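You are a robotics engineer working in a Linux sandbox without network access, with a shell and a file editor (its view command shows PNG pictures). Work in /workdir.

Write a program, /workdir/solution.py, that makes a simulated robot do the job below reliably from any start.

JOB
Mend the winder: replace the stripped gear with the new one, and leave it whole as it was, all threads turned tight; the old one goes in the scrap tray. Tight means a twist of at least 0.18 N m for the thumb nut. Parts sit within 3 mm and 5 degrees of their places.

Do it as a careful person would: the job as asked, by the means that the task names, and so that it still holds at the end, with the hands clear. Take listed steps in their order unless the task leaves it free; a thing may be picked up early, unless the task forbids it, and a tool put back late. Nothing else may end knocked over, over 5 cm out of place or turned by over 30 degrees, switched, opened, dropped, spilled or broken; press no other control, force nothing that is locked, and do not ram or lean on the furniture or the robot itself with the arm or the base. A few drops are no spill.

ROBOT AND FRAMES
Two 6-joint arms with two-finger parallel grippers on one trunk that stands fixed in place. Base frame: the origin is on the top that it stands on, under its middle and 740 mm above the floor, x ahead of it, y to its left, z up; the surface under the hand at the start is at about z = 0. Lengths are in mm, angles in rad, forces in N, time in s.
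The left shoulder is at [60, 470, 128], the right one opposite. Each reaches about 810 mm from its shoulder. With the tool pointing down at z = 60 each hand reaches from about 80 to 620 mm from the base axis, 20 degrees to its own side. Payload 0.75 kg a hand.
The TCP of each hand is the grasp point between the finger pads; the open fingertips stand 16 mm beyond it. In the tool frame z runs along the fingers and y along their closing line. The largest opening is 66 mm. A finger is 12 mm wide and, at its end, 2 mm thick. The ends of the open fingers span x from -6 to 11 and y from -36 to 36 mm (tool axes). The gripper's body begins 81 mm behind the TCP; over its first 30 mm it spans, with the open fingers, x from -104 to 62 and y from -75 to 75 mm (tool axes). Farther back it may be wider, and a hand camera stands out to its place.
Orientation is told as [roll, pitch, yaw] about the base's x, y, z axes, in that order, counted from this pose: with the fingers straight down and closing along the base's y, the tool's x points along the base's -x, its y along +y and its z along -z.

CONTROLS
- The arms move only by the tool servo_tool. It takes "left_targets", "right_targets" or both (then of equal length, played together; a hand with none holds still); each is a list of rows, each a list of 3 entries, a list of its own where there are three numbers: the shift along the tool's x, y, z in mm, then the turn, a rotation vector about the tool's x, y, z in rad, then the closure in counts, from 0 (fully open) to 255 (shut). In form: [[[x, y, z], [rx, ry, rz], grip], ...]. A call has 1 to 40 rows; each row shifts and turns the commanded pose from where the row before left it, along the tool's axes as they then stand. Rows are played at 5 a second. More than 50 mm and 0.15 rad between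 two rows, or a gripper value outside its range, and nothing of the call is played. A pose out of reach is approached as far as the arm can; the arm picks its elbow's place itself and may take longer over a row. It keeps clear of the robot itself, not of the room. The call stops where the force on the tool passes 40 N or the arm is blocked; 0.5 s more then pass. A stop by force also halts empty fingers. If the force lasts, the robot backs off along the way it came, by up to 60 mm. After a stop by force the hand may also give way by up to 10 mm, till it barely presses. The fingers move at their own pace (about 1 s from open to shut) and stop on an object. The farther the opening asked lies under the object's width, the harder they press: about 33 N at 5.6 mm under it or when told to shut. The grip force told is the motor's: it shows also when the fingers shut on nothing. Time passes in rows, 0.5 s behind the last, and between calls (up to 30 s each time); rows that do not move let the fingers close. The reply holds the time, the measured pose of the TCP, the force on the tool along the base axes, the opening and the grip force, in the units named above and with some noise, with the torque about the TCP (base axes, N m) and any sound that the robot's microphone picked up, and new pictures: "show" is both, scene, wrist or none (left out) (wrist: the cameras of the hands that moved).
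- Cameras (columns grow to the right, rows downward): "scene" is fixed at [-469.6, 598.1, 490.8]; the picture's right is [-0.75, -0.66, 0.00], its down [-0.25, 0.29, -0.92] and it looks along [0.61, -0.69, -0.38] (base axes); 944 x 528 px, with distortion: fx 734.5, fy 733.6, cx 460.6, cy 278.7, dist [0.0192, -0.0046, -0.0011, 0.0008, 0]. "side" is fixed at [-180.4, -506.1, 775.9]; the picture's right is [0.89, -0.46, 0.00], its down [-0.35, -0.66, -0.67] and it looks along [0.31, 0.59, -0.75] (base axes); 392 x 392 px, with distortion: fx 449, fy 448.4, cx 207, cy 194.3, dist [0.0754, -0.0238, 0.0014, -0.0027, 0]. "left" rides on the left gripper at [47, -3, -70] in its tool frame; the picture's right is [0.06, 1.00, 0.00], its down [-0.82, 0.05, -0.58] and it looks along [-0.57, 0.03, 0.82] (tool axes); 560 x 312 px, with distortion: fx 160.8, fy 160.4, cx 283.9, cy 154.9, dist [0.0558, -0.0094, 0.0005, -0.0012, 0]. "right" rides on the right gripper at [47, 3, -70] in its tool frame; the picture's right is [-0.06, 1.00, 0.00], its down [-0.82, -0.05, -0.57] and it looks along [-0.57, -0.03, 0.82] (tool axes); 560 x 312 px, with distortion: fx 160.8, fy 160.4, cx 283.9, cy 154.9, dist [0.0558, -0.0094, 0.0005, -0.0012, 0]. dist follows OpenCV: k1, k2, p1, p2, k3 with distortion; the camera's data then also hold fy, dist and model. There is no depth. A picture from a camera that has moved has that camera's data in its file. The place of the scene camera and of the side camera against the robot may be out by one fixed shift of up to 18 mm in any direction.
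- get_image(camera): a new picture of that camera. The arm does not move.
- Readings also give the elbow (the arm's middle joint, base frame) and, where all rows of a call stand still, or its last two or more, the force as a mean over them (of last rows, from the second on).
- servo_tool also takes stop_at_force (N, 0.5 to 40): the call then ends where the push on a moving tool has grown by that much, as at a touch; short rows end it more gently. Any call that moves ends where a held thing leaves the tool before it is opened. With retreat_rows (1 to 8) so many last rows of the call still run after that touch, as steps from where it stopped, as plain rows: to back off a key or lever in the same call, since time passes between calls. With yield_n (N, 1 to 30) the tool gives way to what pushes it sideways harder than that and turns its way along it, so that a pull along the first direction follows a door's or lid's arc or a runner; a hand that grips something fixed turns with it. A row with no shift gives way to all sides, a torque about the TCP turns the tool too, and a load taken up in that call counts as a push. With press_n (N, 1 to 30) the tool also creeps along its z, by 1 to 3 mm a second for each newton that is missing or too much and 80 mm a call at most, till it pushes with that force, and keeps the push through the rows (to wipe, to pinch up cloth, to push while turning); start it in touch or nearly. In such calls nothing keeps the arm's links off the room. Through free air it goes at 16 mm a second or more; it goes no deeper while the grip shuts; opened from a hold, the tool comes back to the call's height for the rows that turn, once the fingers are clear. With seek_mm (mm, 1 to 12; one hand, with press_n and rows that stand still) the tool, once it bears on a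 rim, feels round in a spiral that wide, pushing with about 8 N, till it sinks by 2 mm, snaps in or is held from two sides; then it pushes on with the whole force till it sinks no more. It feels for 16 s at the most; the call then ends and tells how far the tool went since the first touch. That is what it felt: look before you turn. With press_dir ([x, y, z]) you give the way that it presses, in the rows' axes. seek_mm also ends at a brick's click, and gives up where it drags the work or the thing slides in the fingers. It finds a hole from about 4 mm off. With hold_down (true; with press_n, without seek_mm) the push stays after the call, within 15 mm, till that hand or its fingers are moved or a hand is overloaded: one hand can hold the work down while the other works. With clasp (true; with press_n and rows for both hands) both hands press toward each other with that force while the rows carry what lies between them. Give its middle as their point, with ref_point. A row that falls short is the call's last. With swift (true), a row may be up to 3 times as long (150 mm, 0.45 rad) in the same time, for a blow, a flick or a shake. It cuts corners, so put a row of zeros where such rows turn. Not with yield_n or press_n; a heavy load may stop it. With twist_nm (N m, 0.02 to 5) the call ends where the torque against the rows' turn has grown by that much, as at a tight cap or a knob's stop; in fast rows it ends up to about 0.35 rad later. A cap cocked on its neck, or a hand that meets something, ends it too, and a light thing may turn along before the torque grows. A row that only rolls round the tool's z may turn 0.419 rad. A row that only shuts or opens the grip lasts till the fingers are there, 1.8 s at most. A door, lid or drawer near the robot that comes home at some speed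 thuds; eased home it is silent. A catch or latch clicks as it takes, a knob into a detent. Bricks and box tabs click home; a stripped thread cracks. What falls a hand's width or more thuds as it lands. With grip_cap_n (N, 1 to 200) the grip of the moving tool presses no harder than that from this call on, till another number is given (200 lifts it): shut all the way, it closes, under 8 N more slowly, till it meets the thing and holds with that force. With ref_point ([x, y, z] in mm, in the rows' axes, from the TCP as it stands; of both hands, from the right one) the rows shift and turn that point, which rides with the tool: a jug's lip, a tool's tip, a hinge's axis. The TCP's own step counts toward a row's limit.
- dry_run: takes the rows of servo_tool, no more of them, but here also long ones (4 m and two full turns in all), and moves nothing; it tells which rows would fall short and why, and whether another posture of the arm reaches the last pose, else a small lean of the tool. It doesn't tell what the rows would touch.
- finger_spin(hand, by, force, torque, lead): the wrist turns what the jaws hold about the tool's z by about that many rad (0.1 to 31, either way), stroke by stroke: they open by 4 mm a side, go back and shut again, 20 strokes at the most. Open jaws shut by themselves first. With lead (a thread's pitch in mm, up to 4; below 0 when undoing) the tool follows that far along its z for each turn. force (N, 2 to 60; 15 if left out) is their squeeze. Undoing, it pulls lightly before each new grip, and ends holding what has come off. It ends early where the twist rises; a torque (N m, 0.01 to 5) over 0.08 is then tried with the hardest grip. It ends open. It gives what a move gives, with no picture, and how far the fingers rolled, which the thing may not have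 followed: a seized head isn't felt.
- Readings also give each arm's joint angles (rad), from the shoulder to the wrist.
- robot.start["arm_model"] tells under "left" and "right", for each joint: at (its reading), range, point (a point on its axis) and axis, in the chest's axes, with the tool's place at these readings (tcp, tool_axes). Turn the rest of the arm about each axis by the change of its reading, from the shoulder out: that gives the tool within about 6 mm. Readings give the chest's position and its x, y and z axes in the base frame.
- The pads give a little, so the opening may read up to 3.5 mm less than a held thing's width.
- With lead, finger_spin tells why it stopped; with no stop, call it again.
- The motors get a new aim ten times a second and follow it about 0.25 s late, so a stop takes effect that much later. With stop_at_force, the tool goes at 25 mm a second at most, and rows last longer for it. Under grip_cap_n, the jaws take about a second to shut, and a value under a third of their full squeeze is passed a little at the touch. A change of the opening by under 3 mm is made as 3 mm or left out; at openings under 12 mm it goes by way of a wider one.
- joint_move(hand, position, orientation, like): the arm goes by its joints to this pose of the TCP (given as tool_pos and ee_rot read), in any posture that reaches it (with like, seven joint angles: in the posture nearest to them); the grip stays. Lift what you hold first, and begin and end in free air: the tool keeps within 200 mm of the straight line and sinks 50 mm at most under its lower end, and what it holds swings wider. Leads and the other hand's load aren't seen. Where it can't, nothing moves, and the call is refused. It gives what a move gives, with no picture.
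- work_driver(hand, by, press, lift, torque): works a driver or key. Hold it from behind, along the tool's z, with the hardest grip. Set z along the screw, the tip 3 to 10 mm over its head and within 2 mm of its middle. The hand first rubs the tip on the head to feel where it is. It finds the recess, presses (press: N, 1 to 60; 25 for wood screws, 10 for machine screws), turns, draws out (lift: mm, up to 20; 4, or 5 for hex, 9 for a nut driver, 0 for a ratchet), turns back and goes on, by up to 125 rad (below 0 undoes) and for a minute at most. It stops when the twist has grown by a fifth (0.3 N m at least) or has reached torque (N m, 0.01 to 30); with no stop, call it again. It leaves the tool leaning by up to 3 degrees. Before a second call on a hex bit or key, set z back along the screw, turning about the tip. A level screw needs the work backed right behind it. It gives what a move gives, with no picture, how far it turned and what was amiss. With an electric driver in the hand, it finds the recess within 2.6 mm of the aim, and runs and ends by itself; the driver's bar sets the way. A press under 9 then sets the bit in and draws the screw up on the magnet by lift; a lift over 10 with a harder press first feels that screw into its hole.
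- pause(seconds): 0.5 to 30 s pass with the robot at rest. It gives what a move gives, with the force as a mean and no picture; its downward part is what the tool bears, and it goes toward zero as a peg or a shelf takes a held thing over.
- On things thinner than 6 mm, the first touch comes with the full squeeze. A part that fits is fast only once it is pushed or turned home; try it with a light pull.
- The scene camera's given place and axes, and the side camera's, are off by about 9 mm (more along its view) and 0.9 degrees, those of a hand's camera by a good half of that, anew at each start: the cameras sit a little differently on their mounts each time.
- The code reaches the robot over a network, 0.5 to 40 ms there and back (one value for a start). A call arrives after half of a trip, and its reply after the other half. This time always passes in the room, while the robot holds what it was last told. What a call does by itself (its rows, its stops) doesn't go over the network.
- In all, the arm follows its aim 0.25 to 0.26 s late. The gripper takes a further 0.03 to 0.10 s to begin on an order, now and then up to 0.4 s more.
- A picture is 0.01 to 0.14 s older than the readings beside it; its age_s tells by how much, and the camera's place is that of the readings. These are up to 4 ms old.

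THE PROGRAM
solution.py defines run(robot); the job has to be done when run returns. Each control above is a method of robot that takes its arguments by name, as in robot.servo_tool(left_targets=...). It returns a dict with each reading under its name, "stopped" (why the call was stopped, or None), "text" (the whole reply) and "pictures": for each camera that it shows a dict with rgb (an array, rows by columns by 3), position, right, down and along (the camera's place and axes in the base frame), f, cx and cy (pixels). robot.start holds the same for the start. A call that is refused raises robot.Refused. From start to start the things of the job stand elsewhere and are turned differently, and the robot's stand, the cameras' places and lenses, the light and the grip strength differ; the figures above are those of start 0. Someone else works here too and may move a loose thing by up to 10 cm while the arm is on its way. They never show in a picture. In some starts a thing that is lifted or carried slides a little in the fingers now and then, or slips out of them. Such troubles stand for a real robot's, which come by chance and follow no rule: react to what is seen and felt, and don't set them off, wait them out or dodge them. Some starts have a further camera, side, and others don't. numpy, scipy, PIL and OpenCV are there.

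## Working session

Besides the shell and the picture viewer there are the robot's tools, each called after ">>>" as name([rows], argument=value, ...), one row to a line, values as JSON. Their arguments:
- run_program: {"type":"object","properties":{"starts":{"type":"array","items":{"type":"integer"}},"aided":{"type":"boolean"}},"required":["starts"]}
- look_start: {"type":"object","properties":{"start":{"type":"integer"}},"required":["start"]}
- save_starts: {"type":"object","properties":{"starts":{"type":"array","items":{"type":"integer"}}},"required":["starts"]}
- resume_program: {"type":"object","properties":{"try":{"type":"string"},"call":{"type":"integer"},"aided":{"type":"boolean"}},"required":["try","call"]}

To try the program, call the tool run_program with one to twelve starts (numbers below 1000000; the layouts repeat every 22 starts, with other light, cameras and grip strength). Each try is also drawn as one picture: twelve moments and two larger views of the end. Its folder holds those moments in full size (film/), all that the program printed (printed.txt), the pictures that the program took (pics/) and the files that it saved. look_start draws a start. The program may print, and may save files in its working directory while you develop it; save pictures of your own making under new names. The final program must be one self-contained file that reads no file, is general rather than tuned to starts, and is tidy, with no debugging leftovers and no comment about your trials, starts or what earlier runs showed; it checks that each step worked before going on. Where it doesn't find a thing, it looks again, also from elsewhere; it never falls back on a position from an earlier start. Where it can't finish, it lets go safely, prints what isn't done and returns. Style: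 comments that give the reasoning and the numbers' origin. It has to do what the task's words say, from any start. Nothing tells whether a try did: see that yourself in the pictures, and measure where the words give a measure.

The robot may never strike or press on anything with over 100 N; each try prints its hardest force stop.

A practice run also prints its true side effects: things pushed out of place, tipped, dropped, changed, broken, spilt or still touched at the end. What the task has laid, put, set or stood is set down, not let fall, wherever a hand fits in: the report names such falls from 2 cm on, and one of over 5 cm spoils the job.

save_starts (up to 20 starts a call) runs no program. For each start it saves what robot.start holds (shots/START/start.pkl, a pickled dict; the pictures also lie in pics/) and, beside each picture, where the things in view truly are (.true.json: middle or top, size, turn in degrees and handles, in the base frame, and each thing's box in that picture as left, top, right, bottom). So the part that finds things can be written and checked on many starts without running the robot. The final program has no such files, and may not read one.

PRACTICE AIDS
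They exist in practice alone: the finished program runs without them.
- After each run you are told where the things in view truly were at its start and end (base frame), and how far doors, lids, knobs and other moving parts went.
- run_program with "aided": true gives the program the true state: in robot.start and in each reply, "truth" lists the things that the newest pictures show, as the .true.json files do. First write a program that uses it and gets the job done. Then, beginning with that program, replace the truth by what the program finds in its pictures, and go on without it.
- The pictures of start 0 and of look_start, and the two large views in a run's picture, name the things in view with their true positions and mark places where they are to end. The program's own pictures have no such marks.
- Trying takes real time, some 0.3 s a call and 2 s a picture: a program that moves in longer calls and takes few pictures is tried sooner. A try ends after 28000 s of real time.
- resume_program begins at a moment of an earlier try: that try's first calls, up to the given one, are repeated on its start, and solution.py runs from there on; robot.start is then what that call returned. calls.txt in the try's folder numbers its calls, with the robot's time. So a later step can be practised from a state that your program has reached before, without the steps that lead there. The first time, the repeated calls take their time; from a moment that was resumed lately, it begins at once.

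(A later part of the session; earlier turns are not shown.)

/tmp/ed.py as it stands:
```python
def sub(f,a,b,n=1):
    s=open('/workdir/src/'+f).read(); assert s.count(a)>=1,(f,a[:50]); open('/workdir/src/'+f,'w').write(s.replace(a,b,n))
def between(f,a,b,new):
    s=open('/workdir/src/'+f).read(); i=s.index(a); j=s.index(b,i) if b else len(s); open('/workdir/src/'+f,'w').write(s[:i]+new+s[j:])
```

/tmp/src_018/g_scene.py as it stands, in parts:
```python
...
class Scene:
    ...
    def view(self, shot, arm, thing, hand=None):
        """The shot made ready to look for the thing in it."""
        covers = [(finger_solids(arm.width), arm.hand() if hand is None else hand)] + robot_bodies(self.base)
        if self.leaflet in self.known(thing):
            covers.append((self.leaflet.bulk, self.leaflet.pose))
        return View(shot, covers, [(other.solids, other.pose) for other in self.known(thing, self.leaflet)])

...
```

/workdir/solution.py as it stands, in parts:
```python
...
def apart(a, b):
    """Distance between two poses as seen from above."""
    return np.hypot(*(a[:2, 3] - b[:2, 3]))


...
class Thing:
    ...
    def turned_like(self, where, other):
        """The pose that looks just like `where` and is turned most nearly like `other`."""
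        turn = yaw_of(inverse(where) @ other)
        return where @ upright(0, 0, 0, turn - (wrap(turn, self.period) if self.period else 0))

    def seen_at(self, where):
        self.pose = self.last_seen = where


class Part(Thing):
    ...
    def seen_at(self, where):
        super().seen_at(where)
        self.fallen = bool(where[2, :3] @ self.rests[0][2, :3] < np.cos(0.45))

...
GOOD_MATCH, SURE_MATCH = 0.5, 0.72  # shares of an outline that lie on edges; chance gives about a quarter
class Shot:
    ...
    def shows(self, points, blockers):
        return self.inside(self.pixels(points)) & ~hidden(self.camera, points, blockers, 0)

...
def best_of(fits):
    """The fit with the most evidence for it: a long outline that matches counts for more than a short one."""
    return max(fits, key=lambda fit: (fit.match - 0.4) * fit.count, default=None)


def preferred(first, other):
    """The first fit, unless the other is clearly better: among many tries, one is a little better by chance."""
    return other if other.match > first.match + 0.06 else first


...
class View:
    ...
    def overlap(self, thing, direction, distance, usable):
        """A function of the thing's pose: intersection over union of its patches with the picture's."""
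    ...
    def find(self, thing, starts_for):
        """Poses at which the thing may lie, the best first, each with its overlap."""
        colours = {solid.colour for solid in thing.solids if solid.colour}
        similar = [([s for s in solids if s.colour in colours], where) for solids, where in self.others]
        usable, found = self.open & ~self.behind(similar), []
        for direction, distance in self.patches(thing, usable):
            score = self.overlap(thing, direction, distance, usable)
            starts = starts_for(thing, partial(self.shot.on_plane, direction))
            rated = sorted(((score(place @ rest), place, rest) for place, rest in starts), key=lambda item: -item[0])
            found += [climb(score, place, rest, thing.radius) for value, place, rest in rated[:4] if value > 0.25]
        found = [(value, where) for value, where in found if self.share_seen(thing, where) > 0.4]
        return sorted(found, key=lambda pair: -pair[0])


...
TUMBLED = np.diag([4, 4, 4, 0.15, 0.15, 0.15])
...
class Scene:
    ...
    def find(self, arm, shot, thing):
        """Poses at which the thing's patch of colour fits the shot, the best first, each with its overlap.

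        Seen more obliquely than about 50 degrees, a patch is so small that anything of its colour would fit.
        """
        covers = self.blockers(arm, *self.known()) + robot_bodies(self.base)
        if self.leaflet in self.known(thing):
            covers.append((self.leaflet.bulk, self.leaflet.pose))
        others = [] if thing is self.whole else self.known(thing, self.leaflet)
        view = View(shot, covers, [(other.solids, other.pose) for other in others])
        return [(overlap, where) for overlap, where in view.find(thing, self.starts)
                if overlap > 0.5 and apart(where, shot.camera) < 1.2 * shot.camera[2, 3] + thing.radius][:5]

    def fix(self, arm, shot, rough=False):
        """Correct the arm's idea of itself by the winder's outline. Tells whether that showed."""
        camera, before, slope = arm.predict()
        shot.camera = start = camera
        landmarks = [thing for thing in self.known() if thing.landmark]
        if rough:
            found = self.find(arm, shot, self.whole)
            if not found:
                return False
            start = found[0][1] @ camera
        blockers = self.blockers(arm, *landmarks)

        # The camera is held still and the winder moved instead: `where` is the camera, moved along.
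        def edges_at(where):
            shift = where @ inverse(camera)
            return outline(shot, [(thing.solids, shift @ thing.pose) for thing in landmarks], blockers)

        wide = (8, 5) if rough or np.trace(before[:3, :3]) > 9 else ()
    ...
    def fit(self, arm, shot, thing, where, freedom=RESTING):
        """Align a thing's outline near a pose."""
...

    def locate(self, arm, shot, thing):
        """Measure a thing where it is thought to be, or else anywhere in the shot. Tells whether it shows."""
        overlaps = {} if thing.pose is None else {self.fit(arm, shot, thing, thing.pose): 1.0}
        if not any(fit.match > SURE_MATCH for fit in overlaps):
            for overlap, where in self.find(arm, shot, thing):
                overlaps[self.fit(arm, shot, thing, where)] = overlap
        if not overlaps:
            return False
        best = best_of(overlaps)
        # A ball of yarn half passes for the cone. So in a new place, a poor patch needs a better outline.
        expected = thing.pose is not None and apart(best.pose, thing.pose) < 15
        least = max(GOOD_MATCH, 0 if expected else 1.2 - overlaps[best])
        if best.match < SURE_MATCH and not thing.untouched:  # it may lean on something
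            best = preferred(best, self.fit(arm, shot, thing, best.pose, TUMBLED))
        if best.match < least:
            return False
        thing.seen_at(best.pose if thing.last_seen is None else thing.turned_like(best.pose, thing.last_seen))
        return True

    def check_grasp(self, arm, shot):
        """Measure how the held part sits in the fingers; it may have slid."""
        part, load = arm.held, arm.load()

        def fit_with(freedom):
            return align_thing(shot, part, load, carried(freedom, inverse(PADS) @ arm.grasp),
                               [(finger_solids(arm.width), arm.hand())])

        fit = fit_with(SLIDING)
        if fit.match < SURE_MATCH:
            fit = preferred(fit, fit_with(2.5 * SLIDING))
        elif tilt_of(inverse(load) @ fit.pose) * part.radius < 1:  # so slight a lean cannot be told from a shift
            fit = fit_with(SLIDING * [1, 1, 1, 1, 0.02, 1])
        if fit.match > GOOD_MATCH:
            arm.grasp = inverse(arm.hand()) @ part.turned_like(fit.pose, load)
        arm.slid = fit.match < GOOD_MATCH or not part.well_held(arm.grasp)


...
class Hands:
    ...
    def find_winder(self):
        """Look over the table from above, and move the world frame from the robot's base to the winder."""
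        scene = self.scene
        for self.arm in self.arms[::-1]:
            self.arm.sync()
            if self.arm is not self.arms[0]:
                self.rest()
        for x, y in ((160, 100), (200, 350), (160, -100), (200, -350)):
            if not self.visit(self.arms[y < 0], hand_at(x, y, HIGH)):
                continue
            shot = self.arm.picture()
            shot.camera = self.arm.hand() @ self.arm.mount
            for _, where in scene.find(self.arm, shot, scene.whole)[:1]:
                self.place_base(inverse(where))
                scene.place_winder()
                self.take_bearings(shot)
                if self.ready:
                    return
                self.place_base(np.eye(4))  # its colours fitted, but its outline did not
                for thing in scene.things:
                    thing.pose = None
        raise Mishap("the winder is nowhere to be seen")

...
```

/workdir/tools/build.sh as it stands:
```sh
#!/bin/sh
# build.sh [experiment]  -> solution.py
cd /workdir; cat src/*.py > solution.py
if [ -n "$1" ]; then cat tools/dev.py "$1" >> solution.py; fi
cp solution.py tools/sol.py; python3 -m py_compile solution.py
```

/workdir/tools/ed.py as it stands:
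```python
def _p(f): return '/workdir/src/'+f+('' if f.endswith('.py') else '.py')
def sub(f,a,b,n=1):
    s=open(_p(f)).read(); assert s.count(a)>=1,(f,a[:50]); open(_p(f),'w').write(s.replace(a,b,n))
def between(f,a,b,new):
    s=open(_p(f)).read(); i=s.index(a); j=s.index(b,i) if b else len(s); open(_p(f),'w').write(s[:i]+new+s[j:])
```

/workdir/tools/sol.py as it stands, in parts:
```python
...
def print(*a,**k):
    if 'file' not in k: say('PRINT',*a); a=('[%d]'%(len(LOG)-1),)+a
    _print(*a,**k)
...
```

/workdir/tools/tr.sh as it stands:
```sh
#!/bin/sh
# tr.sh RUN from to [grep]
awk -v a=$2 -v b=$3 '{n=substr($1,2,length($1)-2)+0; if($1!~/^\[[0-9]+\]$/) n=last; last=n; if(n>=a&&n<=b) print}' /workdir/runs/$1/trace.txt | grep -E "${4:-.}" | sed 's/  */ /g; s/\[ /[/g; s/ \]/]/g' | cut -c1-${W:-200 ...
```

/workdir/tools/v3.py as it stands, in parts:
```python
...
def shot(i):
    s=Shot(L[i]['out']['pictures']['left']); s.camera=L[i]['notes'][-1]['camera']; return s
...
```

```bash
cd /workdir; W=200 tools/tr.sh 042_start110 15 24 "track|find|PRINT|>|move " | cut -c1-175;  W=200 tools/tr.sh 042_start110 30 60 "track" | cut -c1-175
```

```text
[15] move 2 miss [-0.4 0.2 3.8] hand [333.6 -517.6 65.9] yaw -1.56 w 51.6 F [-5.1 2.4 9.5] Tz 0.28
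[15] find yarn cone [('0.84', [294.0, -632.0, 29.0], 101), ('0.84', [293.0, -631.0, 29.0], 101), ('0.81', [302.0, -607.0, 29.0], 101), ('0.81', [292.0, -548.0, 29.0], 101)]
[15] track yarn cone False 0.31/184 0.10/39 0.21/62 0.13/95 0.18/87 0.30/72 [334.7 -425.5 12.6] yaw -1.6 tilt 52.1 | TRUE [-191. -113. 22.] yaw -16 tilt 101 z [-16.0, 60.0]
[15] PRINT While cone: the yarn cone is not where it was.
[17] move 1 miss [-0.7 -0.9 -4.] hand [333.8 -518.6 117.3] yaw -1.57 w 51.6 F [0.5 0.2 -8.1] Tz -0.21
[18] move 1 miss [-0.5 0.2 -1.4] hand [259.8 -426.8 168.6] yaw -0.01 w 51.6 F [13.7 1.6 3.1] Tz -0.06
[18] find yarn cone [('0.60', [298.0, -482.0, 14.0], 53), ('0.59', [296.0, -492.0, 14.0], 53), ('0.59', [295.0, -499.0, 14.0], 53), ('0.56', [373.0, -473.0, 29.0], 101)]
[18] track yarn cone False 0.43/128 0.42/178 0.46/175 0.43/163 0.57/139 [296.4 -511.6 18.1] yaw 133.4 tilt 43.3 | TRUE [-191. -113. 22.] yaw -16 tilt 101 z [-16.0, 60.0]
[19] move 1 miss [-0.3 -0.6 -1.7] hand [268.8 -440.9 168.3] yaw 1.19 w 51.6 F [-8.2 -0.8 -2.2] Tz 0.01
[19] find yarn cone [('0.44', [337.0, -547.0, 14.0], 53), ('0.44', [304.0, -493.0, 14.0], 53), ('0.44', [315.0, -484.0, 14.0], 53), ('0.44', [316.0, -479.0, 14.0], 53)]
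[19] track yarn cone False None | TRUE [-191. -113. 22.] yaw -16 tilt 101 z [-16.0, 60.0]
[20] move 1 miss [-2. 1.5 -1.5] hand [386.6 -398.1 168.5] yaw -1.21 w 51.6 F [-16.7 -3.4 -5.8] Tz 0.05
[20] find yarn cone [('0.86', [357.0, -533.0, 14.0], 53), ('0.85', [349.0, -543.0, 14.0], 53), ('0.82', [345.0, -543.0, 14.0], 53), ('0.75', [314.0, -479.0, 29.0], 101)]
[20] track yarn cone True 0.67/68 0.53/97 0.51/58 0.63/61 0.65/69 [357.3 -542.3 14.6] yaw -139.9 tilt 52.1 | TRUE [-191. -113. 22.] yaw -16 tilt 101 z [-16.0, 60.0]
[21] > stopped in row 13 (right hand): the force on the tool passed its limit at 40 N (the readings are from after the stop); the commanded pose is now the measured one
[21] move 1 miss [25.3 25.2 62.] hand [367.2 -420.9 150.] yaw -0.26 w 51.6 F [9. 1.1 6.] Tz -0.09
[21] PRINT While cone: the hand does not get to its place.
[23] move 1 miss [-0.9 0.9 -0.1] hand [366.3 -420. 179.9] yaw -0.27 w 51.6 F [-17.8 -0.8 -9.2] Tz -0.06
[24] move 3 miss [-0.5 0.4 -4.8] hand [263.7 -528.9 165.2] yaw -0.01 w 51.6 F [7.7 -0.2 4.8] Tz -0.01
[24] find yarn cone [('0.52', [295.0, -509.0, 14.0], 53), ('0.51', [294.0, -511.0, 14.0], 53), ('0.51', [296.0, -515.0, 14.0], 53), ('0.51', [296.0, -509.0, 14.0], 53)]
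[24] track yarn cone False 0.49/179 0.50/180 0.52/180 0.48/179 0.53/177 [293.8 -510.3 15.7] yaw 101.0 tilt 55.5 | TRUE [-191. -113. 22.] yaw -16 tilt 101 z [-16.0, 60.0]
[30] track yarn cone False None | TRUE [-191. -113. 22.] yaw -16 tilt 101 z [-16.0, 60.0]
[31] track yarn cone False None | TRUE [-191. -113. 22.] yaw -16 tilt 101 z [-16.0, 60.0]
[32] track yarn cone False None | TRUE [-191. -113. 22.] yaw -16 tilt 101 z [-16.0, 60.0]
[33] track yarn cone False None | TRUE [-191. -113. 22.] yaw -16 tilt 101 z [-16.0, 60.0]
[34] track yarn cone True 0.82/184 0.48/168 0.48/167 0.52/144 [-230. -102.9 29.4] yaw -172.7 tilt 100.7 | TRUE [-191. -113. 22.] yaw -16 tilt 101 z [-16.0, 60.0]
[35] track yarn cone True 0.68/187 0.67/187 0.67/187 0.67/187 0.30/159 0.32/168 0.72/188 [-227.2 -101.3 29.9] yaw -170.7 tilt 102.2 | TRUE [-191. -113. 22.] yaw -16 tilt 101 z
[36] track yarn cone True 0.67/162 0.70/164 0.70/164 0.71/164 0.30/165 0.34/163 0.70/165 [-227.5 -101.2 30.2] yaw -170.4 tilt 102.4 | TRUE [-191. -113. 22.] yaw -16 tilt 101 z
[37] track yarn cone True 0.68/158 0.75/159 [-226.4 -101.5 30.2] yaw -170.6 tilt 102.3 | TRUE [-191. -113. 22.] yaw -16 tilt 101 z [-16.0, 60.0]
[52] track yarn cone True 0.75/190 [-122. -120.6 -1.] yaw 115.3 tilt 0.3 | TRUE [-122. -121. 41.] yaw 10 tilt 0 z [0.0, 81.0]
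[53] track yarn cone True 0.77/184 [-122.7 -120.7 -0.1] yaw 115.3 tilt 0.1 | TRUE [-122. -121. 41.] yaw 10 tilt 0 z [0.0, 81.0]
[54] track yarn cone True 0.74/175 [-122.6 -120.6 -0.5] yaw 115.3 tilt 0.1 | TRUE [-122. -121. 41.] yaw 10 tilt 0 z [0.0, 81.0]
[55] track yarn cone True 0.84/170 [-122.7 -120.7 -0.3] yaw 115.3 tilt 0.2 | TRUE [-122. -121. 41.] yaw 10 tilt 0 z [0.0, 81.0]
```

```bash
cd /workdir/tools; python3 - <<'E'
from ed import *
sub('g_scene','''the best first, each with its overlap.
''','''the best first.
''')
sub('g_scene','''        return [(overlap, where) for overlap, where in view.find(thing, self.starts)
''','''        return [where for overlap, where in view.find(thing, self.starts)
''')
sub('g_scene','start = found[0][1] @ camera','start = found[0] @ camera')
sub('i_job','for _, where in scene.find(self.arm, shot, scene.whole)[:1]:','for where in scene.find(self.arm, shot, scene.whole)[:1]:')
between('g_scene','    def locate(self','    def check_grasp','''    def locate(self, arm, shot, thing):
        """Measure a thing where it is thought to be, or else anywhere in the shot. Tells whether it shows."""
        fits = [] if thing.pose is None else [self.fit(arm, shot, thing, thing.pose)]
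        if not any(fit.match > SURE_MATCH for fit in fits):
            fits += [self.fit(arm, shot, thing, where) for where in self.find(arm, shot, thing)]
        if not fits:
            return False
        best = best_of(fits)
        if best.match < SURE_MATCH and not thing.untouched:  # it may lean on something
            best = preferred(best, self.fit(arm, shot, thing, best.pose, TUMBLED))
        # Things are moved by 100 mm at most and seldom roll far, and a ball of yarn half passes for the cone.
        before = best.pose if thing.last_seen is None else thing.last_seen
        if best.match < np.interp(apart(best.pose, before), (150, 300), (GOOD_MATCH, SURE_MATCH)):
            return False
        thing.seen_at(thing.turned_like(best.pose, before))
        return True

''')
E
cd ..; diff -r /tmp/src_v037 src; tools/build.sh; awk 'length>120' solution.py; python3 -m pyflakes solution.py 2>&1 | head
```

```text
diff -r /tmp/src_v037/g_scene.py src/g_scene.py
22a23
>         self.bumps = []  # bodies that stand for whatever the hand has met on its way
85c86,89
<         """Poses at which the thing's patch of colour fits the shot, the best first."""
---
>         """Poses at which the thing's patch of colour fits the shot, the best first.
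> 
>         Seen more obliquely than about 50 degrees, a patch is so small that anything of its colour would fit.
>         """
91c95,96
<         return [where for overlap, where in view.find(thing, self.starts) if overlap > 0.5][:5]
---
>         return [where for overlap, where in view.find(thing, self.starts)
>                 if overlap > 0.5 and apart(where, shot.camera) < 1.2 * shot.camera[2, 3] + thing.radius][:5]
142a148,149
>         if not fits:
>             return False
144c151
<         if best and best.match < SURE_MATCH and isinstance(thing, Part):  # it may lean on something
---
>         if best.match < SURE_MATCH and not thing.untouched:  # it may lean on something
146c153,155
<         if best is None or best.match < GOOD_MATCH:
---
>         # Things are moved by 100 mm at most and seldom roll far, and a ball of yarn half passes for the cone.
>         before = best.pose if thing.last_seen is None else thing.last_seen
>         if best.match < np.interp(apart(best.pose, before), (150, 300), (GOOD_MATCH, SURE_MATCH)):
148c157
<         thing.seen_at(best.pose if thing.pose is None else thing.turned_like(best.pose, thing.pose))
---
>         thing.seen_at(thing.turned_like(best.pose, before))
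diff -r /tmp/src_v037/h_plan.py src/h_plan.py
128a129
>     everything = scene.obstacles() + scene.bumps
130c131
<     demands = [(13, scene.obstacles()), (4, scene.obstacles()), (4, scene.bulks())]
---
>     demands = [(13, everything), (4, everything), (4, scene.bulks())]
diff -r /tmp/src_v037/i_job.py src/i_job.py
23,26c23,33
<         self.arm.move(*choose_route(self.scene, self.arm, goal), show=show)
<         if not alike(self.arm.hand(), goal, 15, 0.15):
<             self.scene.blocked.append(goal)
<             raise Mishap("the hand does not get to its place")
---
>         arm, scene = self.arm, self.scene
>         unhindered = arm.move(*choose_route(scene, arm, goal), show=show, may_stop=True)
>         if unhindered and alike(arm.hand(), goal, 15, 0.15):
>             return
>         scene.blocked.append(goal)
>         if not unhindered:
>             x, y, z = arm.hand()[:3, 3]
>             scene.bumps.append(([Round(60, (0, z))], upright(x, y, 0)))  # the robot backs off by up to 60 mm
>             if len(scene.bumps) > 3:
>                 raise Failure("the hand keeps meeting something that it does not see")
>         raise Mishap("the hand does not get to its place")
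100c107
<         """Look where the thing was last seen, then all over the table. Tells whether it was found."""
---
>         """Look where the thing was last seen, then twice all over the table. Tells whether it was found."""
104,108c111,116
<         places = [(apply(scene.base, (x, y, 0)), HIGH - 40, (0.0,))
<                   for y in (0, 250, -250, 480, -480) for x in (100, 330)]
<         if thing.last_seen is not None:
<             places.insert(0, (thing.last_seen[:3, 3] * [1, 1, 0], 170, (0.0, 1.2, -1.2, 2.4)))
<         for place, height, yaws in places:
---
>         last = np.zeros(3) if thing.last_seen is None else thing.last_seen[:3, 3] * [1, 1, 0]
>         grid = [(x, y, 0) for x in (100, 330) for y in (0, 250, -250, 480, -480)] + [(-90, 200, 0), (-90, -200, 0)]
>         grid = sorted(apply(scene.base, grid), key=lambda place: np.linalg.norm(place - last))
>         views = [(last, 170, yaw) for yaw in (0, 1.2, -1.2, 2.4) if thing.last_seen is not None]
>         views += [(place, HIGH - 40 * (scene.leaflet.pose is not None), yaw) for yaw in (0, 1.5) for place in grid]
>         for place, height, yaw in views:
110,113c118,120
<             for yaw in yaws:
<                 goal = choose_viewpoint(scene, arm, place + 100 * ring(12)[0], height, [yaw])
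<                 if goal is not None and self.visit(arm, goal) and scene.locate(arm, self.look(), thing):
<                     return True
---
>             goal = choose_viewpoint(scene, arm, place + 100 * ring(12)[0], height, [yaw])
>             if goal is not None and self.visit(arm, goal) and scene.locate(arm, self.look(), thing):
>                 return True
157c164,169
<             self.travel(backed(part.pose @ grip, HOVER))
---
>             try:
>                 self.travel(backed(part.pose @ grip, HOVER))
>             except Mishap:
>                 if not part.landmark:
>                     part.pose = None  # something else may have been taken for it
>                 raise
python3.13: No module named pyflakes
```

>>> run_program(starts=[112,113,114,115,116,117,118,119,120,121,132,154], aided=false)

```text
start 112: the program ran to its end; ended at 583 s after 313 calls; force stops 0; side effects: none; picture: runs/043_start112/film.png
truly, at the start (base frame, mm): drive gear middle [285.0, 160.0, 47.0], turned -90.0 degrees; cone gear middle [285.0, 55.0, 44.0], turned -90.0 degrees; new gear middle [101.0, 73.0, 11.0], turned 139.0 degrees; gear cover middle [285.0, 115.0, 37.0], turned -90.0 degrees; thumb nut middle [285.0, 100.0, 65.0], turned -90.0 degrees; crank middle [285.0, 181.0, 88.0], turned -90.0 degrees; yarn cone middle [285.0, 55.0, 99.0], turned -90.0 degrees; winder scrap top [280.0, 390.0, 4.0], turned -90.0 degrees; scrap tray middle [280.0, 390.0, 11.0], turned -90.0 degrees; leaflet middle [555.0, 255.0, 133.0], turned -80.0 degrees; yarn cake middle [615.0, -405.0, 30.0], turned -180.0 degrees
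truly, at the end (base frame, mm): drive gear middle [285.0, 160.0, 47.0], turned -91.0 degrees; cone gear middle [285.0, 55.0, 44.0], turned -89.0 degrees; new gear middle [285.0, 100.0, 29.0], turned -144.0 degrees; gear cover middle [285.0, 115.0, 37.0], turned -90.0 degrees; thumb nut middle [285.0, 100.0, 65.0], turned -73.0 degrees; crank middle [285.0, 182.0, 88.0], turned -91.0 degrees; yarn cone middle [285.0, 55.0, 99.0], turned -90.0 degrees; stripped gear middle [286.0, 390.0, 15.0], turned -162.0 degrees; winder scrap top [280.0, 390.0, 4.0], turned -90.0 degrees; scrap tray middle [280.0, 390.0, 11.0], turned -90.0 degrees; leaflet middle [555.0, 255.0, 133.0], turned -80.0 degrees; yarn cake middle [615.0, -405.0, 30.0], turned -180.0 degrees
The winder is mended.

start 113: the program ran to its end; ended at 629 s after 325 calls; force stops 0; side effects: none; picture: runs/043_start113/film.png
truly, at the start (base frame, mm): drive gear middle [235.0, 160.0, 47.0], turned -90.0 degrees; cone gear middle [235.0, 55.0, 44.0], turned -90.0 degrees; new gear middle [130.0, -173.0, 11.0], turned 71.0 degrees; gear cover middle [235.0, 115.0, 37.0], turned -90.0 degrees; thumb nut middle [235.0, 100.0, 65.0], turned -90.0 degrees; crank middle [235.0, 181.0, 88.0], turned -90.0 degrees; yarn cone middle [235.0, 55.0, 99.0], turned -90.0 degrees; winder scrap top [230.0, 390.0, 4.0], turned -90.0 degrees; leaflet middle [422.0, 244.0, 133.0], turned -88.0 degrees; scrap tray middle [230.0, 390.0, 11.0], turned -90.0 degrees; yarn cake middle [565.0, -405.0, 30.0], turned -180.0 degrees; yarn cake middle [600.0, -510.0, 30.0], turned -180.0 degrees
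truly, at the end (base frame, mm): drive gear middle [235.0, 160.0, 47.0], turned -90.0 degrees; cone gear middle [235.0, 55.0, 44.0], turned -90.0 degrees; new gear middle [235.0, 100.0, 29.0], turned 128.0 degrees; gear cover middle [235.0, 114.0, 37.0], turned -90.0 degrees; thumb nut middle [235.0, 100.0, 65.0], turned -39.0 degrees; crank middle [235.0, 182.0, 88.0], turned -90.0 degrees; yarn cone middle [235.0, 55.0, 99.0], turned -90.0 degrees; stripped gear middle [230.0, 391.0, 15.0], turned -162.0 degrees; winder scrap top [230.0, 390.0, 4.0], turned -90.0 degrees; scrap tray middle [230.0, 390.0, 11.0], turned -90.0 degrees; leaflet middle [422.0, 244.0, 133.0], turned -88.0 degrees; yarn cake middle [565.0, -405.0, 30.0], turned -180.0 degrees; yarn cake middle [600.0, -510.0, 30.0], turned -180.0 degrees
The winder is mended.

start 114: the program ran to its end; ended at 662 s after 316 calls; force stops 0; side effects: none; picture: runs/043_start114/film.png
truly, at the start (base frame, mm): drive gear middle [235.0, 260.0, 47.0], turned -90.0 degrees; cone gear middle [235.0, 155.0, 44.0], turned -90.0 degrees; new gear middle [287.0, -78.0, 11.0], turned -42.0 degrees; gear cover middle [235.0, 215.0, 37.0], turned -90.0 degrees; thumb nut middle [235.0, 200.0, 65.0], turned -90.0 degrees; crank middle [235.0, 281.0, 88.0], turned -90.0 degrees; yarn cone middle [235.0, 155.0, 99.0], turned -90.0 degrees; winder scrap top [230.0, 490.0, 4.0], turned -90.0 degrees; scrap tray middle [230.0, 490.0, 11.0], turned -90.0 degrees; leaflet middle [449.0, 177.0, 133.0], turned -94.0 degrees; yarn cake middle [600.0, -410.0, 30.0], turned -180.0 degrees; yarn cake middle [565.0, -305.0, 30.0], turned -180.0 degrees
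truly, at the end (base frame, mm): drive gear middle [235.0, 260.0, 47.0], turned -91.0 degrees; cone gear middle [235.0, 155.0, 44.0], turned -89.0 degrees; gear cover middle [235.0, 215.0, 37.0], turned -90.0 degrees; thumb nut middle [235.0, 200.0, 65.0], turned 31.0 degrees; crank middle [235.0, 282.0, 88.0], turned -90.0 degrees; yarn cone middle [235.0, 155.0, 99.0], turned -91.0 degrees; stripped gear middle [230.0, 491.0, 15.0], turned -125.0 degrees; winder scrap top [230.0, 490.0, 4.0], turned -90.0 degrees; scrap tray middle [230.0, 490.0, 11.0], turned -90.0 degrees; leaflet middle [449.0, 177.0, 133.0], turned -94.0 degrees
The winder is mended.

start 115: the program ran to its end; ended at 655 s after 353 calls; force stops 0; side effects: none; picture: runs/043_start115/film.png
truly, at the start (base frame, mm): drive gear middle [235.0, 160.0, 47.0], turned -90.0 degrees; cone gear middle [235.0, 55.0, 44.0], turned -90.0 degrees; new gear middle [307.0, -101.0, 11.0], turned -74.0 degrees; gear cover middle [235.0, 115.0, 37.0], turned -90.0 degrees; thumb nut middle [235.0, 100.0, 65.0], turned -90.0 degrees; crank middle [235.0, 181.0, 88.0], turned -90.0 degrees; yarn cone middle [235.0, 55.0, 99.0], turned -90.0 degrees; winder scrap top [230.0, 390.0, 4.0], turned -90.0 degrees; scrap tray middle [230.0, 390.0, 11.0], turned -90.0 degrees; leaflet middle [535.0, 228.0, 133.0], turned -79.0 degrees; yarn cake middle [565.0, -405.0, 30.0], turned -180.0 degrees; yarn cake middle [600.0, -510.0, 30.0], turned -180.0 degrees
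truly, at the end (base frame, mm): drive gear middle [235.0, 160.0, 47.0], turned -88.0 degrees; cone gear middle [235.0, 55.0, 44.0], turned -89.0 degrees; new gear middle [235.0, 100.0, 29.0], turned -53.0 degrees; gear cover middle [236.0, 115.0, 37.0], turned -90.0 degrees; thumb nut middle [235.0, 100.0, 65.0], turned -50.0 degrees; crank middle [235.0, 181.0, 88.0], turned -90.0 degrees; yarn cone middle [235.0, 55.0, 99.0], turned -89.0 degrees; stripped gear middle [235.0, 391.0, 15.0], turned -145.0 degrees; winder scrap top [230.0, 390.0, 4.0], turned -90.0 degrees; scrap tray middle [230.0, 390.0, 11.0], turned -90.0 degrees; yarn cake middle [565.0, -405.0, 30.0], turned -180.0 degrees; leaflet middle [535.0, 228.0, 133.0], turned -79.0 degrees; yarn cake middle [600.0, -510.0, 30.0], turned -180.0 degrees
The winder is mended.

start 116: the program ran to its end; ended at 584 s after 300 calls; force stops 0; side effects: none; picture: runs/043_start116/film.png
truly, at the start (base frame, mm): drive gear middle [235.0, 210.0, 47.0], turned -90.0 degrees; cone gear middle [235.0, 105.0, 44.0], turned -90.0 degrees; new gear middle [194.0, -73.0, 11.0], turned -177.0 degrees; gear cover middle [235.0, 165.0, 37.0], turned -90.0 degrees; thumb nut middle [235.0, 150.0, 65.0], turned -90.0 degrees; crank middle [235.0, 231.0, 88.0], turned -90.0 degrees; yarn cone middle [235.0, 105.0, 99.0], turned -90.0 degrees; winder scrap top [230.0, 440.0, 4.0], turned -90.0 degrees; scrap tray middle [230.0, 440.0, 11.0], turned -90.0 degrees; leaflet middle [531.0, 248.0, 133.0], turned -83.0 degrees; yarn cake middle [565.0, -355.0, 30.0], turned -180.0 degrees; yarn cake middle [600.0, -460.0, 30.0], turned -180.0 degrees
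truly, at the end (base frame, mm): drive gear middle [235.0, 210.0, 47.0], turned -89.0 degrees; cone gear middle [235.0, 105.0, 44.0], turned -91.0 degrees; new gear middle [235.0, 150.0, 29.0], turned -108.0 degrees; gear cover middle [235.0, 165.0, 37.0], turned -90.0 degrees; thumb nut middle [235.0, 150.0, 65.0], turned -57.0 degrees; crank middle [235.0, 231.0, 88.0], turned -90.0 degrees; yarn cone middle [235.0, 105.0, 99.0], turned -90.0 degrees; stripped gear middle [230.0, 440.0, 15.0], turned 163.0 degrees; winder scrap top [230.0, 440.0, 4.0], turned -90.0 degrees; scrap tray middle [230.0, 440.0, 11.0], turned -90.0 degrees; leaflet middle [531.0, 248.0, 133.0], turned -83.0 degrees; yarn cake middle [565.0, -355.0, 30.0], turned -180.0 degrees; yarn cake middle [600.0, -460.0, 30.0], turned -180.0 degrees
The winder is mended.

start 117: the program ran to its end; ended at 592 s after 319 calls; force stops 0; side effects: none; picture: runs/043_start117/film.png
truly, at the start (base frame, mm): drive gear middle [285.0, 260.0, 47.0], turned -90.0 degrees; cone gear middle [285.0, 155.0, 44.0], turned -90.0 degrees; new gear middle [294.0, -12.0, 11.0], turned -66.0 degrees; gear cover middle [285.0, 215.0, 37.0], turned -90.0 degrees; thumb nut middle [285.0, 200.0, 65.0], turned -90.0 degrees; crank middle [285.0, 281.0, 88.0], turned -90.0 degrees; yarn cone middle [285.0, 155.0, 99.0], turned -90.0 degrees; winder scrap top [280.0, 490.0, 4.0], turned -90.0 degrees; scrap tray middle [280.0, 490.0, 11.0], turned -90.0 degrees; leaflet middle [573.0, 222.0, 133.0], turned -79.0 degrees
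truly, at the end (base frame, mm): drive gear middle [285.0, 260.0, 47.0], turned -89.0 degrees; cone gear middle [285.0, 155.0, 44.0], turned -90.0 degrees; new gear middle [285.0, 200.0, 29.0], turned 18.0 degrees; gear cover middle [285.0, 214.0, 37.0], turned -90.0 degrees; thumb nut middle [285.0, 200.0, 65.0], turned -59.0 degrees; crank middle [285.0, 281.0, 88.0], turned -90.0 degrees; yarn cone middle [285.0, 155.0, 99.0], turned -91.0 degrees; stripped gear middle [285.0, 490.0, 15.0], turned -161.0 degrees; winder scrap top [280.0, 490.0, 4.0], turned -90.0 degrees; scrap tray middle [280.0, 490.0, 11.0], turned -90.0 degrees; leaflet middle [573.0, 222.0, 133.0], turned -79.0 degrees
The winder is mended.

start 118: the program ran to its end; ended at 616 s after 309 calls; force stops 0; side effects: none; picture: runs/043_start118/film.png
truly, at the start (base frame, mm): drive gear middle [285.0, 210.0, 47.0], turned -90.0 degrees; cone gear middle [285.0, 105.0, 44.0], turned -90.0 degrees; new gear middle [240.0, -125.0, 11.0], turned -7.0 degrees; gear cover middle [285.0, 165.0, 37.0], turned -90.0 degrees; thumb nut middle [285.0, 150.0, 65.0], turned -90.0 degrees; crank middle [285.0, 231.0, 88.0], turned -90.0 degrees; yarn cone middle [285.0, 105.0, 99.0], turned -90.0 degrees; winder scrap top [280.0, 440.0, 4.0], turned -90.0 degrees; leaflet middle [500.0, 300.0, 133.0], turned -80.0 degrees; scrap tray middle [280.0, 440.0, 11.0], turned -90.0 degrees; yarn cake middle [615.0, -355.0, 30.0], turned -180.0 degrees
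truly, at the end (base frame, mm): drive gear middle [285.0, 210.0, 47.0], turned -90.0 degrees; cone gear middle [285.0, 105.0, 44.0], turned -91.0 degrees; new gear middle [285.0, 150.0, 29.0], turned 73.0 degrees; gear cover middle [284.0, 166.0, 37.0], turned -90.0 degrees; thumb nut middle [285.0, 150.0, 65.0], turned -50.0 degrees; crank middle [285.0, 231.0, 88.0], turned -90.0 degrees; yarn cone middle [285.0, 105.0, 99.0], turned -90.0 degrees; stripped gear middle [280.0, 439.0, 15.0], turned -161.0 degrees; winder scrap top [280.0, 440.0, 4.0], turned -90.0 degrees; scrap tray middle [280.0, 440.0, 11.0], turned -90.0 degrees; leaflet middle [500.0, 300.0, 133.0], turned -80.0 degrees
The winder is mended.

start 119: the program ran to its end; ended at 618 s after 338 calls; force stops 0; side effects: none; picture: runs/043_start119/film.png
truly, at the start (base frame, mm): drive gear middle [285.0, 110.0, 47.0], turned -90.0 degrees; cone gear middle [285.0, 5.0, 44.0], turned -90.0 degrees; new gear middle [215.0, -167.0, 11.0], turned -138.0 degrees; gear cover middle [285.0, 65.0, 37.0], turned -90.0 degrees; thumb nut middle [285.0, 50.0, 65.0], turned -90.0 degrees; crank middle [285.0, 131.0, 88.0], turned -90.0 degrees; yarn cone middle [285.0, 5.0, 99.0], turned -90.0 degrees; winder scrap top [280.0, 340.0, 4.0], turned -90.0 degrees; leaflet middle [492.0, 286.0, 133.0], turned -92.0 degrees; scrap tray middle [280.0, 340.0, 11.0], turned -90.0 degrees
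truly, at the end (base frame, mm): drive gear middle [285.0, 110.0, 47.0], turned -91.0 degrees; cone gear middle [285.0, 5.0, 44.0], turned -89.0 degrees; new gear middle [285.0, 50.0, 29.0], turned -126.0 degrees; gear cover middle [285.0, 65.0, 37.0], turned -90.0 degrees; thumb nut middle [285.0, 50.0, 65.0], turned -57.0 degrees; crank middle [284.0, 131.0, 88.0], turned -89.0 degrees; yarn cone middle [285.0, 5.0, 99.0], turned -90.0 degrees; stripped gear middle [291.0, 338.0, 15.0], turned -161.0 degrees; winder scrap top [280.0, 340.0, 4.0], turned -90.0 degrees; scrap tray middle [280.0, 340.0, 11.0], turned -90.0 degrees; leaflet middle [492.0, 286.0, 133.0], turned -92.0 degrees; yarn cake middle [615.0, -455.0, 30.0], turned 180.0 degrees; yarn cake middle [650.0, -560.0, 30.0], turned 180.0 degrees; yarn cake middle [650.0, -350.0, 30.0], turned 180.0 degrees
The winder is mended.

start 120: the program ran to its end; ended at 583 s after 325 calls; force stops 0; side effects: none; picture: runs/043_start120/film.png
truly, at the start (base frame, mm): drive gear middle [235.0, 160.0, 47.0], turned -90.0 degrees; cone gear middle [235.0, 55.0, 44.0], turned -90.0 degrees; new gear middle [83.0, 199.0, 11.0], turned 103.0 degrees; gear cover middle [235.0, 115.0, 37.0], turned -90.0 degrees; thumb nut middle [235.0, 100.0, 65.0], turned -90.0 degrees; crank middle [235.0, 181.0, 88.0], turned -90.0 degrees; yarn cone middle [235.0, 55.0, 99.0], turned -90.0 degrees; winder scrap top [230.0, 390.0, 4.0], turned -90.0 degrees; scrap tray middle [230.0, 390.0, 11.0], turned -90.0 degrees; leaflet middle [417.0, 214.0, 133.0], turned -90.0 degrees; yarn cake middle [565.0, -405.0, 30.0], turned -180.0 degrees; yarn cake middle [600.0, -510.0, 30.0], turned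 -180.0 degrees
truly, at the end (base frame, mm): drive gear middle [235.0, 160.0, 47.0], turned -89.0 degrees; cone gear middle [235.0, 55.0, 44.0], turned -91.0 degrees; new gear middle [235.0, 100.0, 29.0], turned -179.0 degrees; gear cover middle [235.0, 114.0, 37.0], turned -90.0 degrees; thumb nut middle [235.0, 100.0, 65.0], turned -72.0 degrees; crank middle [235.0, 182.0, 88.0], turned -90.0 degrees; yarn cone middle [235.0, 55.0, 99.0], turned -90.0 degrees; stripped gear middle [235.0, 393.0, 15.0], turned -144.0 degrees; winder scrap top [230.0, 390.0, 4.0], turned -90.0 degrees; scrap tray middle [230.0, 390.0, 11.0], turned -90.0 degrees; leaflet middle [417.0, 214.0, 133.0], turned -90.0 degrees; yarn cake middle [565.0, -405.0, 30.0], turned -180.0 degrees; yarn cake middle [600.0, -510.0, 30.0], turned -180.0 degrees
The winder is mended.

start 121: the program ran to its end; ended at 593 s after 309 calls; force stops 1, the hardest at 40 N; side effects: none; picture: runs/043_start121/film.png
truly, at the start (base frame, mm): drive gear middle [285.0, 210.0, 47.0], turned -90.0 degrees; cone gear middle [285.0, 105.0, 44.0], turned -90.0 degrees; new gear middle [251.0, -83.0, 11.0], turned 51.0 degrees; gear cover middle [285.0, 165.0, 37.0], turned -90.0 degrees; thumb nut middle [285.0, 150.0, 65.0], turned -90.0 degrees; crank middle [285.0, 231.0, 88.0], turned -90.0 degrees; yarn cone middle [285.0, 105.0, 99.0], turned -90.0 degrees; winder scrap top [280.0, 440.0, 4.0], turned -90.0 degrees; scrap tray middle [280.0, 440.0, 11.0], turned -90.0 degrees; leaflet middle [598.0, 290.0, 133.0], turned -89.0 degrees; yarn cake middle [615.0, -355.0, 30.0], turned -180.0 degrees
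truly, at the end (base frame, mm): drive gear middle [285.0, 210.0, 47.0], turned -89.0 degrees; cone gear middle [285.0, 105.0, 44.0], turned -91.0 degrees; new gear middle [285.0, 150.0, 29.0], turned 126.0 degrees; gear cover middle [285.0, 165.0, 37.0], turned -90.0 degrees; thumb nut middle [285.0, 150.0, 65.0], turned -59.0 degrees; crank middle [284.0, 231.0, 88.0], turned -89.0 degrees; yarn cone middle [285.0, 105.0, 99.0], turned -90.0 degrees; stripped gear middle [284.0, 440.0, 15.0], turned -161.0 degrees; winder scrap top [280.0, 440.0, 4.0], turned -90.0 degrees; scrap tray middle [280.0, 440.0, 11.0], turned -90.0 degrees; leaflet middle [598.0, 290.0, 133.0], turned -89.0 degrees; yarn cake middle [615.0, -355.0, 30.0], turned -180.0 degrees
The winder is mended.

start 132: the program ran to its end; ended at 608 s after 337 calls; force stops 0; side effects: none; picture: runs/043_start132/film.png
truly, at the start (base frame, mm): drive gear middle [135.0, 60.0, 47.0], turned -90.0 degrees; cone gear middle [135.0, -45.0, 44.0], turned -90.0 degrees; new gear middle [46.0, -242.0, 11.0], turned 80.0 degrees; gear cover middle [135.0, 15.0, 37.0], turned -90.0 degrees; thumb nut middle [135.0, 0.0, 65.0], turned -90.0 degrees; crank middle [135.0, 81.0, 88.0], turned -90.0 degrees; yarn cone middle [135.0, -45.0, 99.0], turned -90.0 degrees; winder scrap top [130.0, 290.0, 4.0], turned -90.0 degrees; leaflet middle [391.0, 130.0, 133.0], turned -86.0 degrees; scrap tray middle [130.0, 290.0, 11.0], turned -90.0 degrees; yarn cake middle [500.0, -400.0, 30.0], turned 180.0 degrees
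truly, at the end (base frame, mm): drive gear middle [135.0, 60.0, 47.0], turned -91.0 degrees; cone gear middle [135.0, -45.0, 44.0], turned -90.0 degrees; new gear middle [135.0, 0.0, 29.0], turned 180.0 degrees; gear cover middle [135.0, 14.0, 37.0], turned -90.0 degrees; thumb nut middle [135.0, 0.0, 65.0], turned -147.0 degrees; crank middle [135.0, 81.0, 88.0], turned -90.0 degrees; yarn cone middle [135.0, -45.0, 99.0], turned -90.0 degrees; stripped gear middle [130.0, 292.0, 15.0], turned 179.0 degrees; winder scrap top [130.0, 290.0, 4.0], turned -90.0 degrees; yarn cake middle [465.0, -505.0, 30.0], turned 180.0 degrees; yarn cake middle [500.0, -400.0, 30.0], turned 180.0 degrees; yarn cake middle [500.0, -610.0, 30.0], turned 180.0 degrees; scrap tray middle [130.0, 290.0, 11.0], turned -90.0 degrees; leaflet middle [391.0, 130.0, 133.0], turned -86.0 degrees
The winder is mended.

start 154: the program ran to its end; ended at 626 s after 335 calls; force stops 0; side effects: none; picture: runs/043_start154/film.png
truly, at the start (base frame, mm): drive gear middle [135.0, 60.0, 47.0], turned -90.0 degrees; cone gear middle [135.0, -45.0, 44.0], turned -90.0 degrees; new gear middle [46.0, -242.0, 11.0], turned 80.0 degrees; gear cover middle [135.0, 15.0, 37.0], turned -90.0 degrees; thumb nut middle [135.0, 0.0, 65.0], turned -90.0 degrees; crank middle [135.0, 81.0, 88.0], turned -90.0 degrees; yarn cone middle [135.0, -45.0, 99.0], turned -90.0 degrees; winder scrap top [130.0, 290.0, 4.0], turned -90.0 degrees; leaflet middle [391.0, 130.0, 133.0], turned -86.0 degrees; scrap tray middle [130.0, 290.0, 11.0], turned -90.0 degrees
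truly, at the end (base frame, mm): drive gear middle [135.0, 60.0, 47.0], turned -90.0 degrees; cone gear middle [135.0, -45.0, 44.0], turned -90.0 degrees; new gear middle [135.0, 0.0, 29.0], turned 162.0 degrees; gear cover middle [136.0, 14.0, 37.0], turned -90.0 degrees; thumb nut middle [135.0, 0.0, 65.0], turned -154.0 degrees; crank middle [135.0, 81.0, 88.0], turned -90.0 degrees; yarn cone middle [135.0, -45.0, 99.0], turned -90.0 degrees; stripped gear middle [128.0, 290.0, 15.0], turned 180.0 degrees; winder scrap top [130.0, 290.0, 4.0], turned -90.0 degrees; yarn cake middle [465.0, -505.0, 30.0], turned 180.0 degrees; yarn cake middle [500.0, -400.0, 30.0], turned 180.0 degrees; yarn cake middle [500.0, -610.0, 30.0], turned 180.0 degrees; scrap tray middle [130.0, 290.0, 11.0], turned -90.0 degrees; leaflet middle [391.0, 130.0, 133.0], turned -86.0 degrees
The winder is mended.
```

View /workdir/runs/043_start114/film.png

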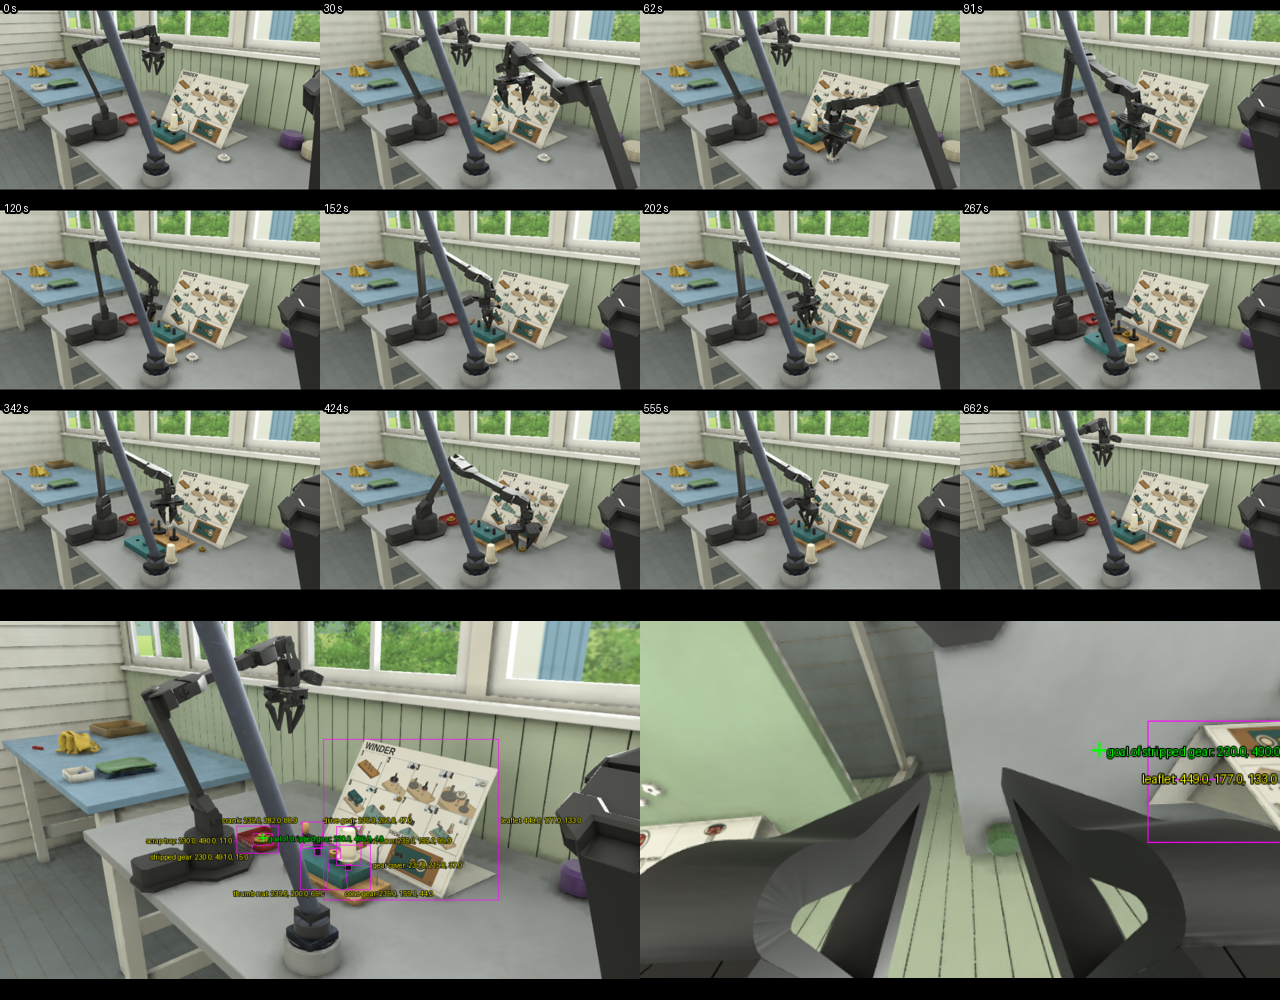

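```bash
cd /workdir; cp solution.py /tmp/solution_v043.py; cp -r src /tmp/src_v043; for s in 112 113 114 115 116 117 118 119 120 121 132 154; do echo "$s: $(grep joint_move runs/043_start$s/calls.txt | awk '{printf "%s(%ss) ",$1,$2}')"; done; tail -55 runs/043_start121/calls.txt | awk '{printf "%s:%s%s ",$1,$2,($4=="servo_tool"?"":"*"$4)}'; ls /tmp/e[1-4].py | xargs wc -l; grep -l breakaway /tmp/*.py; cat /tmp/e4.py
```

```text
112: 1(2.1s) 3(4.0s) 140(305.6s) 167(349.5s) 187(395.9s) 252(501.4s) 
113: 1(2.1s) 3(3.9s) 149(337.6s) 176(381.1s) 198(437.9s) 257(533.2s) 
114: 1(2.0s) 3(3.9s) 148(355.7s) 174(402.9s) 199(464.7s) 254(575.1s) 
115: 1(2.0s) 3(3.9s) 230(464.7s) 292(564.9s) 
116: 1(1.9s) 3(3.8s) 135(316.8s) 184(403.1s) 236(494.7s) 
117: 1(1.9s) 3(3.8s) 199(401.2s) 258(506.9s) 
118: 1(2.0s) 3(3.9s) 150(330.7s) 170(371.0s) 189(420.1s) 244(526.9s) 
119: 1(1.9s) 3(6.4s) 191(372.0s) 207(416.6s) 270(523.3s) 
120: 1(2.1s) 3(3.9s) 180(344.7s) 199(389.9s) 253(485.5s) 
121: 1(2.0s) 3(4.0s) 147(327.9s) 200(419.0s) 257(516.0s) 305(584.8s) 
132: 1(2.0s) 3(6.2s) 207(405.6s) 272(517.5s) 
154: 1(2.0s) 3(6.9s) 182(366.2s) 203(413.7s) 267(525.9s) 
255:513.9 256:515.2 257:516.0*joint_move 258:518.0 259:522.4 260:524.3 261:525.9 262:527.2 263:528.7 264:532.3 265:533.9 266:536.4 267:537.1 268:537.9 269:538.7 270:539.4 271:540.1 272:540.2*get_image 273:541.0 274:542.0 275:544.0 276:549.5 277:551.4 278:553.0 279:554.3 280:555.8 281:559.7 282:561.6 283:562.7 284:564.8 285:565.6 286:566.3 287:567.1 288:567.8 289:568.6 290:569.3 291:570.3 292:572.2 293:573.5 294:575.1 295:576.9 296:577.7 297:578.4 298:579.2 299:580.0 300:580.7 301:581.4 302:582.2 303:583.0 304:584.1 305:584.8*joint_move 306:585.6 307:587.6 308:589.3 309:593.3   13 /tmp/e1.py
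  18 /tmp/e2.py
  13 /tmp/e3.py
  13 /tmp/e4.py
  57 total

RESUME=('025_start44',241)
_roll=Arm.roll
def roll(s,a,*b,**k):
    if k.get('twist_nm')==0.25 and len(LOG)>RESUME[1]:
        s.send([STILL]*3,may_stop=True,press_n=6,seek_mm=2.5,show=True); say('after seek',st(s),truth_of(s.held)); s.sync(); s.touch(5)
    return _roll(s,a,*b,**k)
Arm.roll=roll
_g=Job.grip_for_stroke
def g(s,way):
    if way<0: raise Enough
    return _g(s,way)
Job.grip_for_stroke=g
```

```bash
cd /workdir; cat > solution.py <<'E'
import numpy as np
def run(robot):
    s=robot.start; h=min(('left','right'),key=lambda h:s[h+'_tool_pos'][2])
    def go(a,g,show='none'): return robot.servo_tool(**{h+'_targets':[[[0,0,0],[0,0,a],g]]+[[[0,0,0],[0,0,0],g]]*3},show=show)
    r=go(0,255,'both'); print(h,'width',r[h+'_gripper_width'],[(t['name'],t.get('centre')) for t in r['truth'] if t['name'] in('new gear','thumb nut')])
    T=[-go(-0.012,255)[h+'_ft_torque'][2] for _ in range(22)]
    F=[-go(-0.15,255)[h+'_ft_torque'][2] for _ in range(8)]
    print('undoing',np.round(T,2).tolist()); print('running',np.round(F,2).tolist()); print('peak less running %.2f'%(np.convolve(T,[.5,.5],'valid').max()-np.mean(F[3:])))
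E
```

```text
(no output)
```

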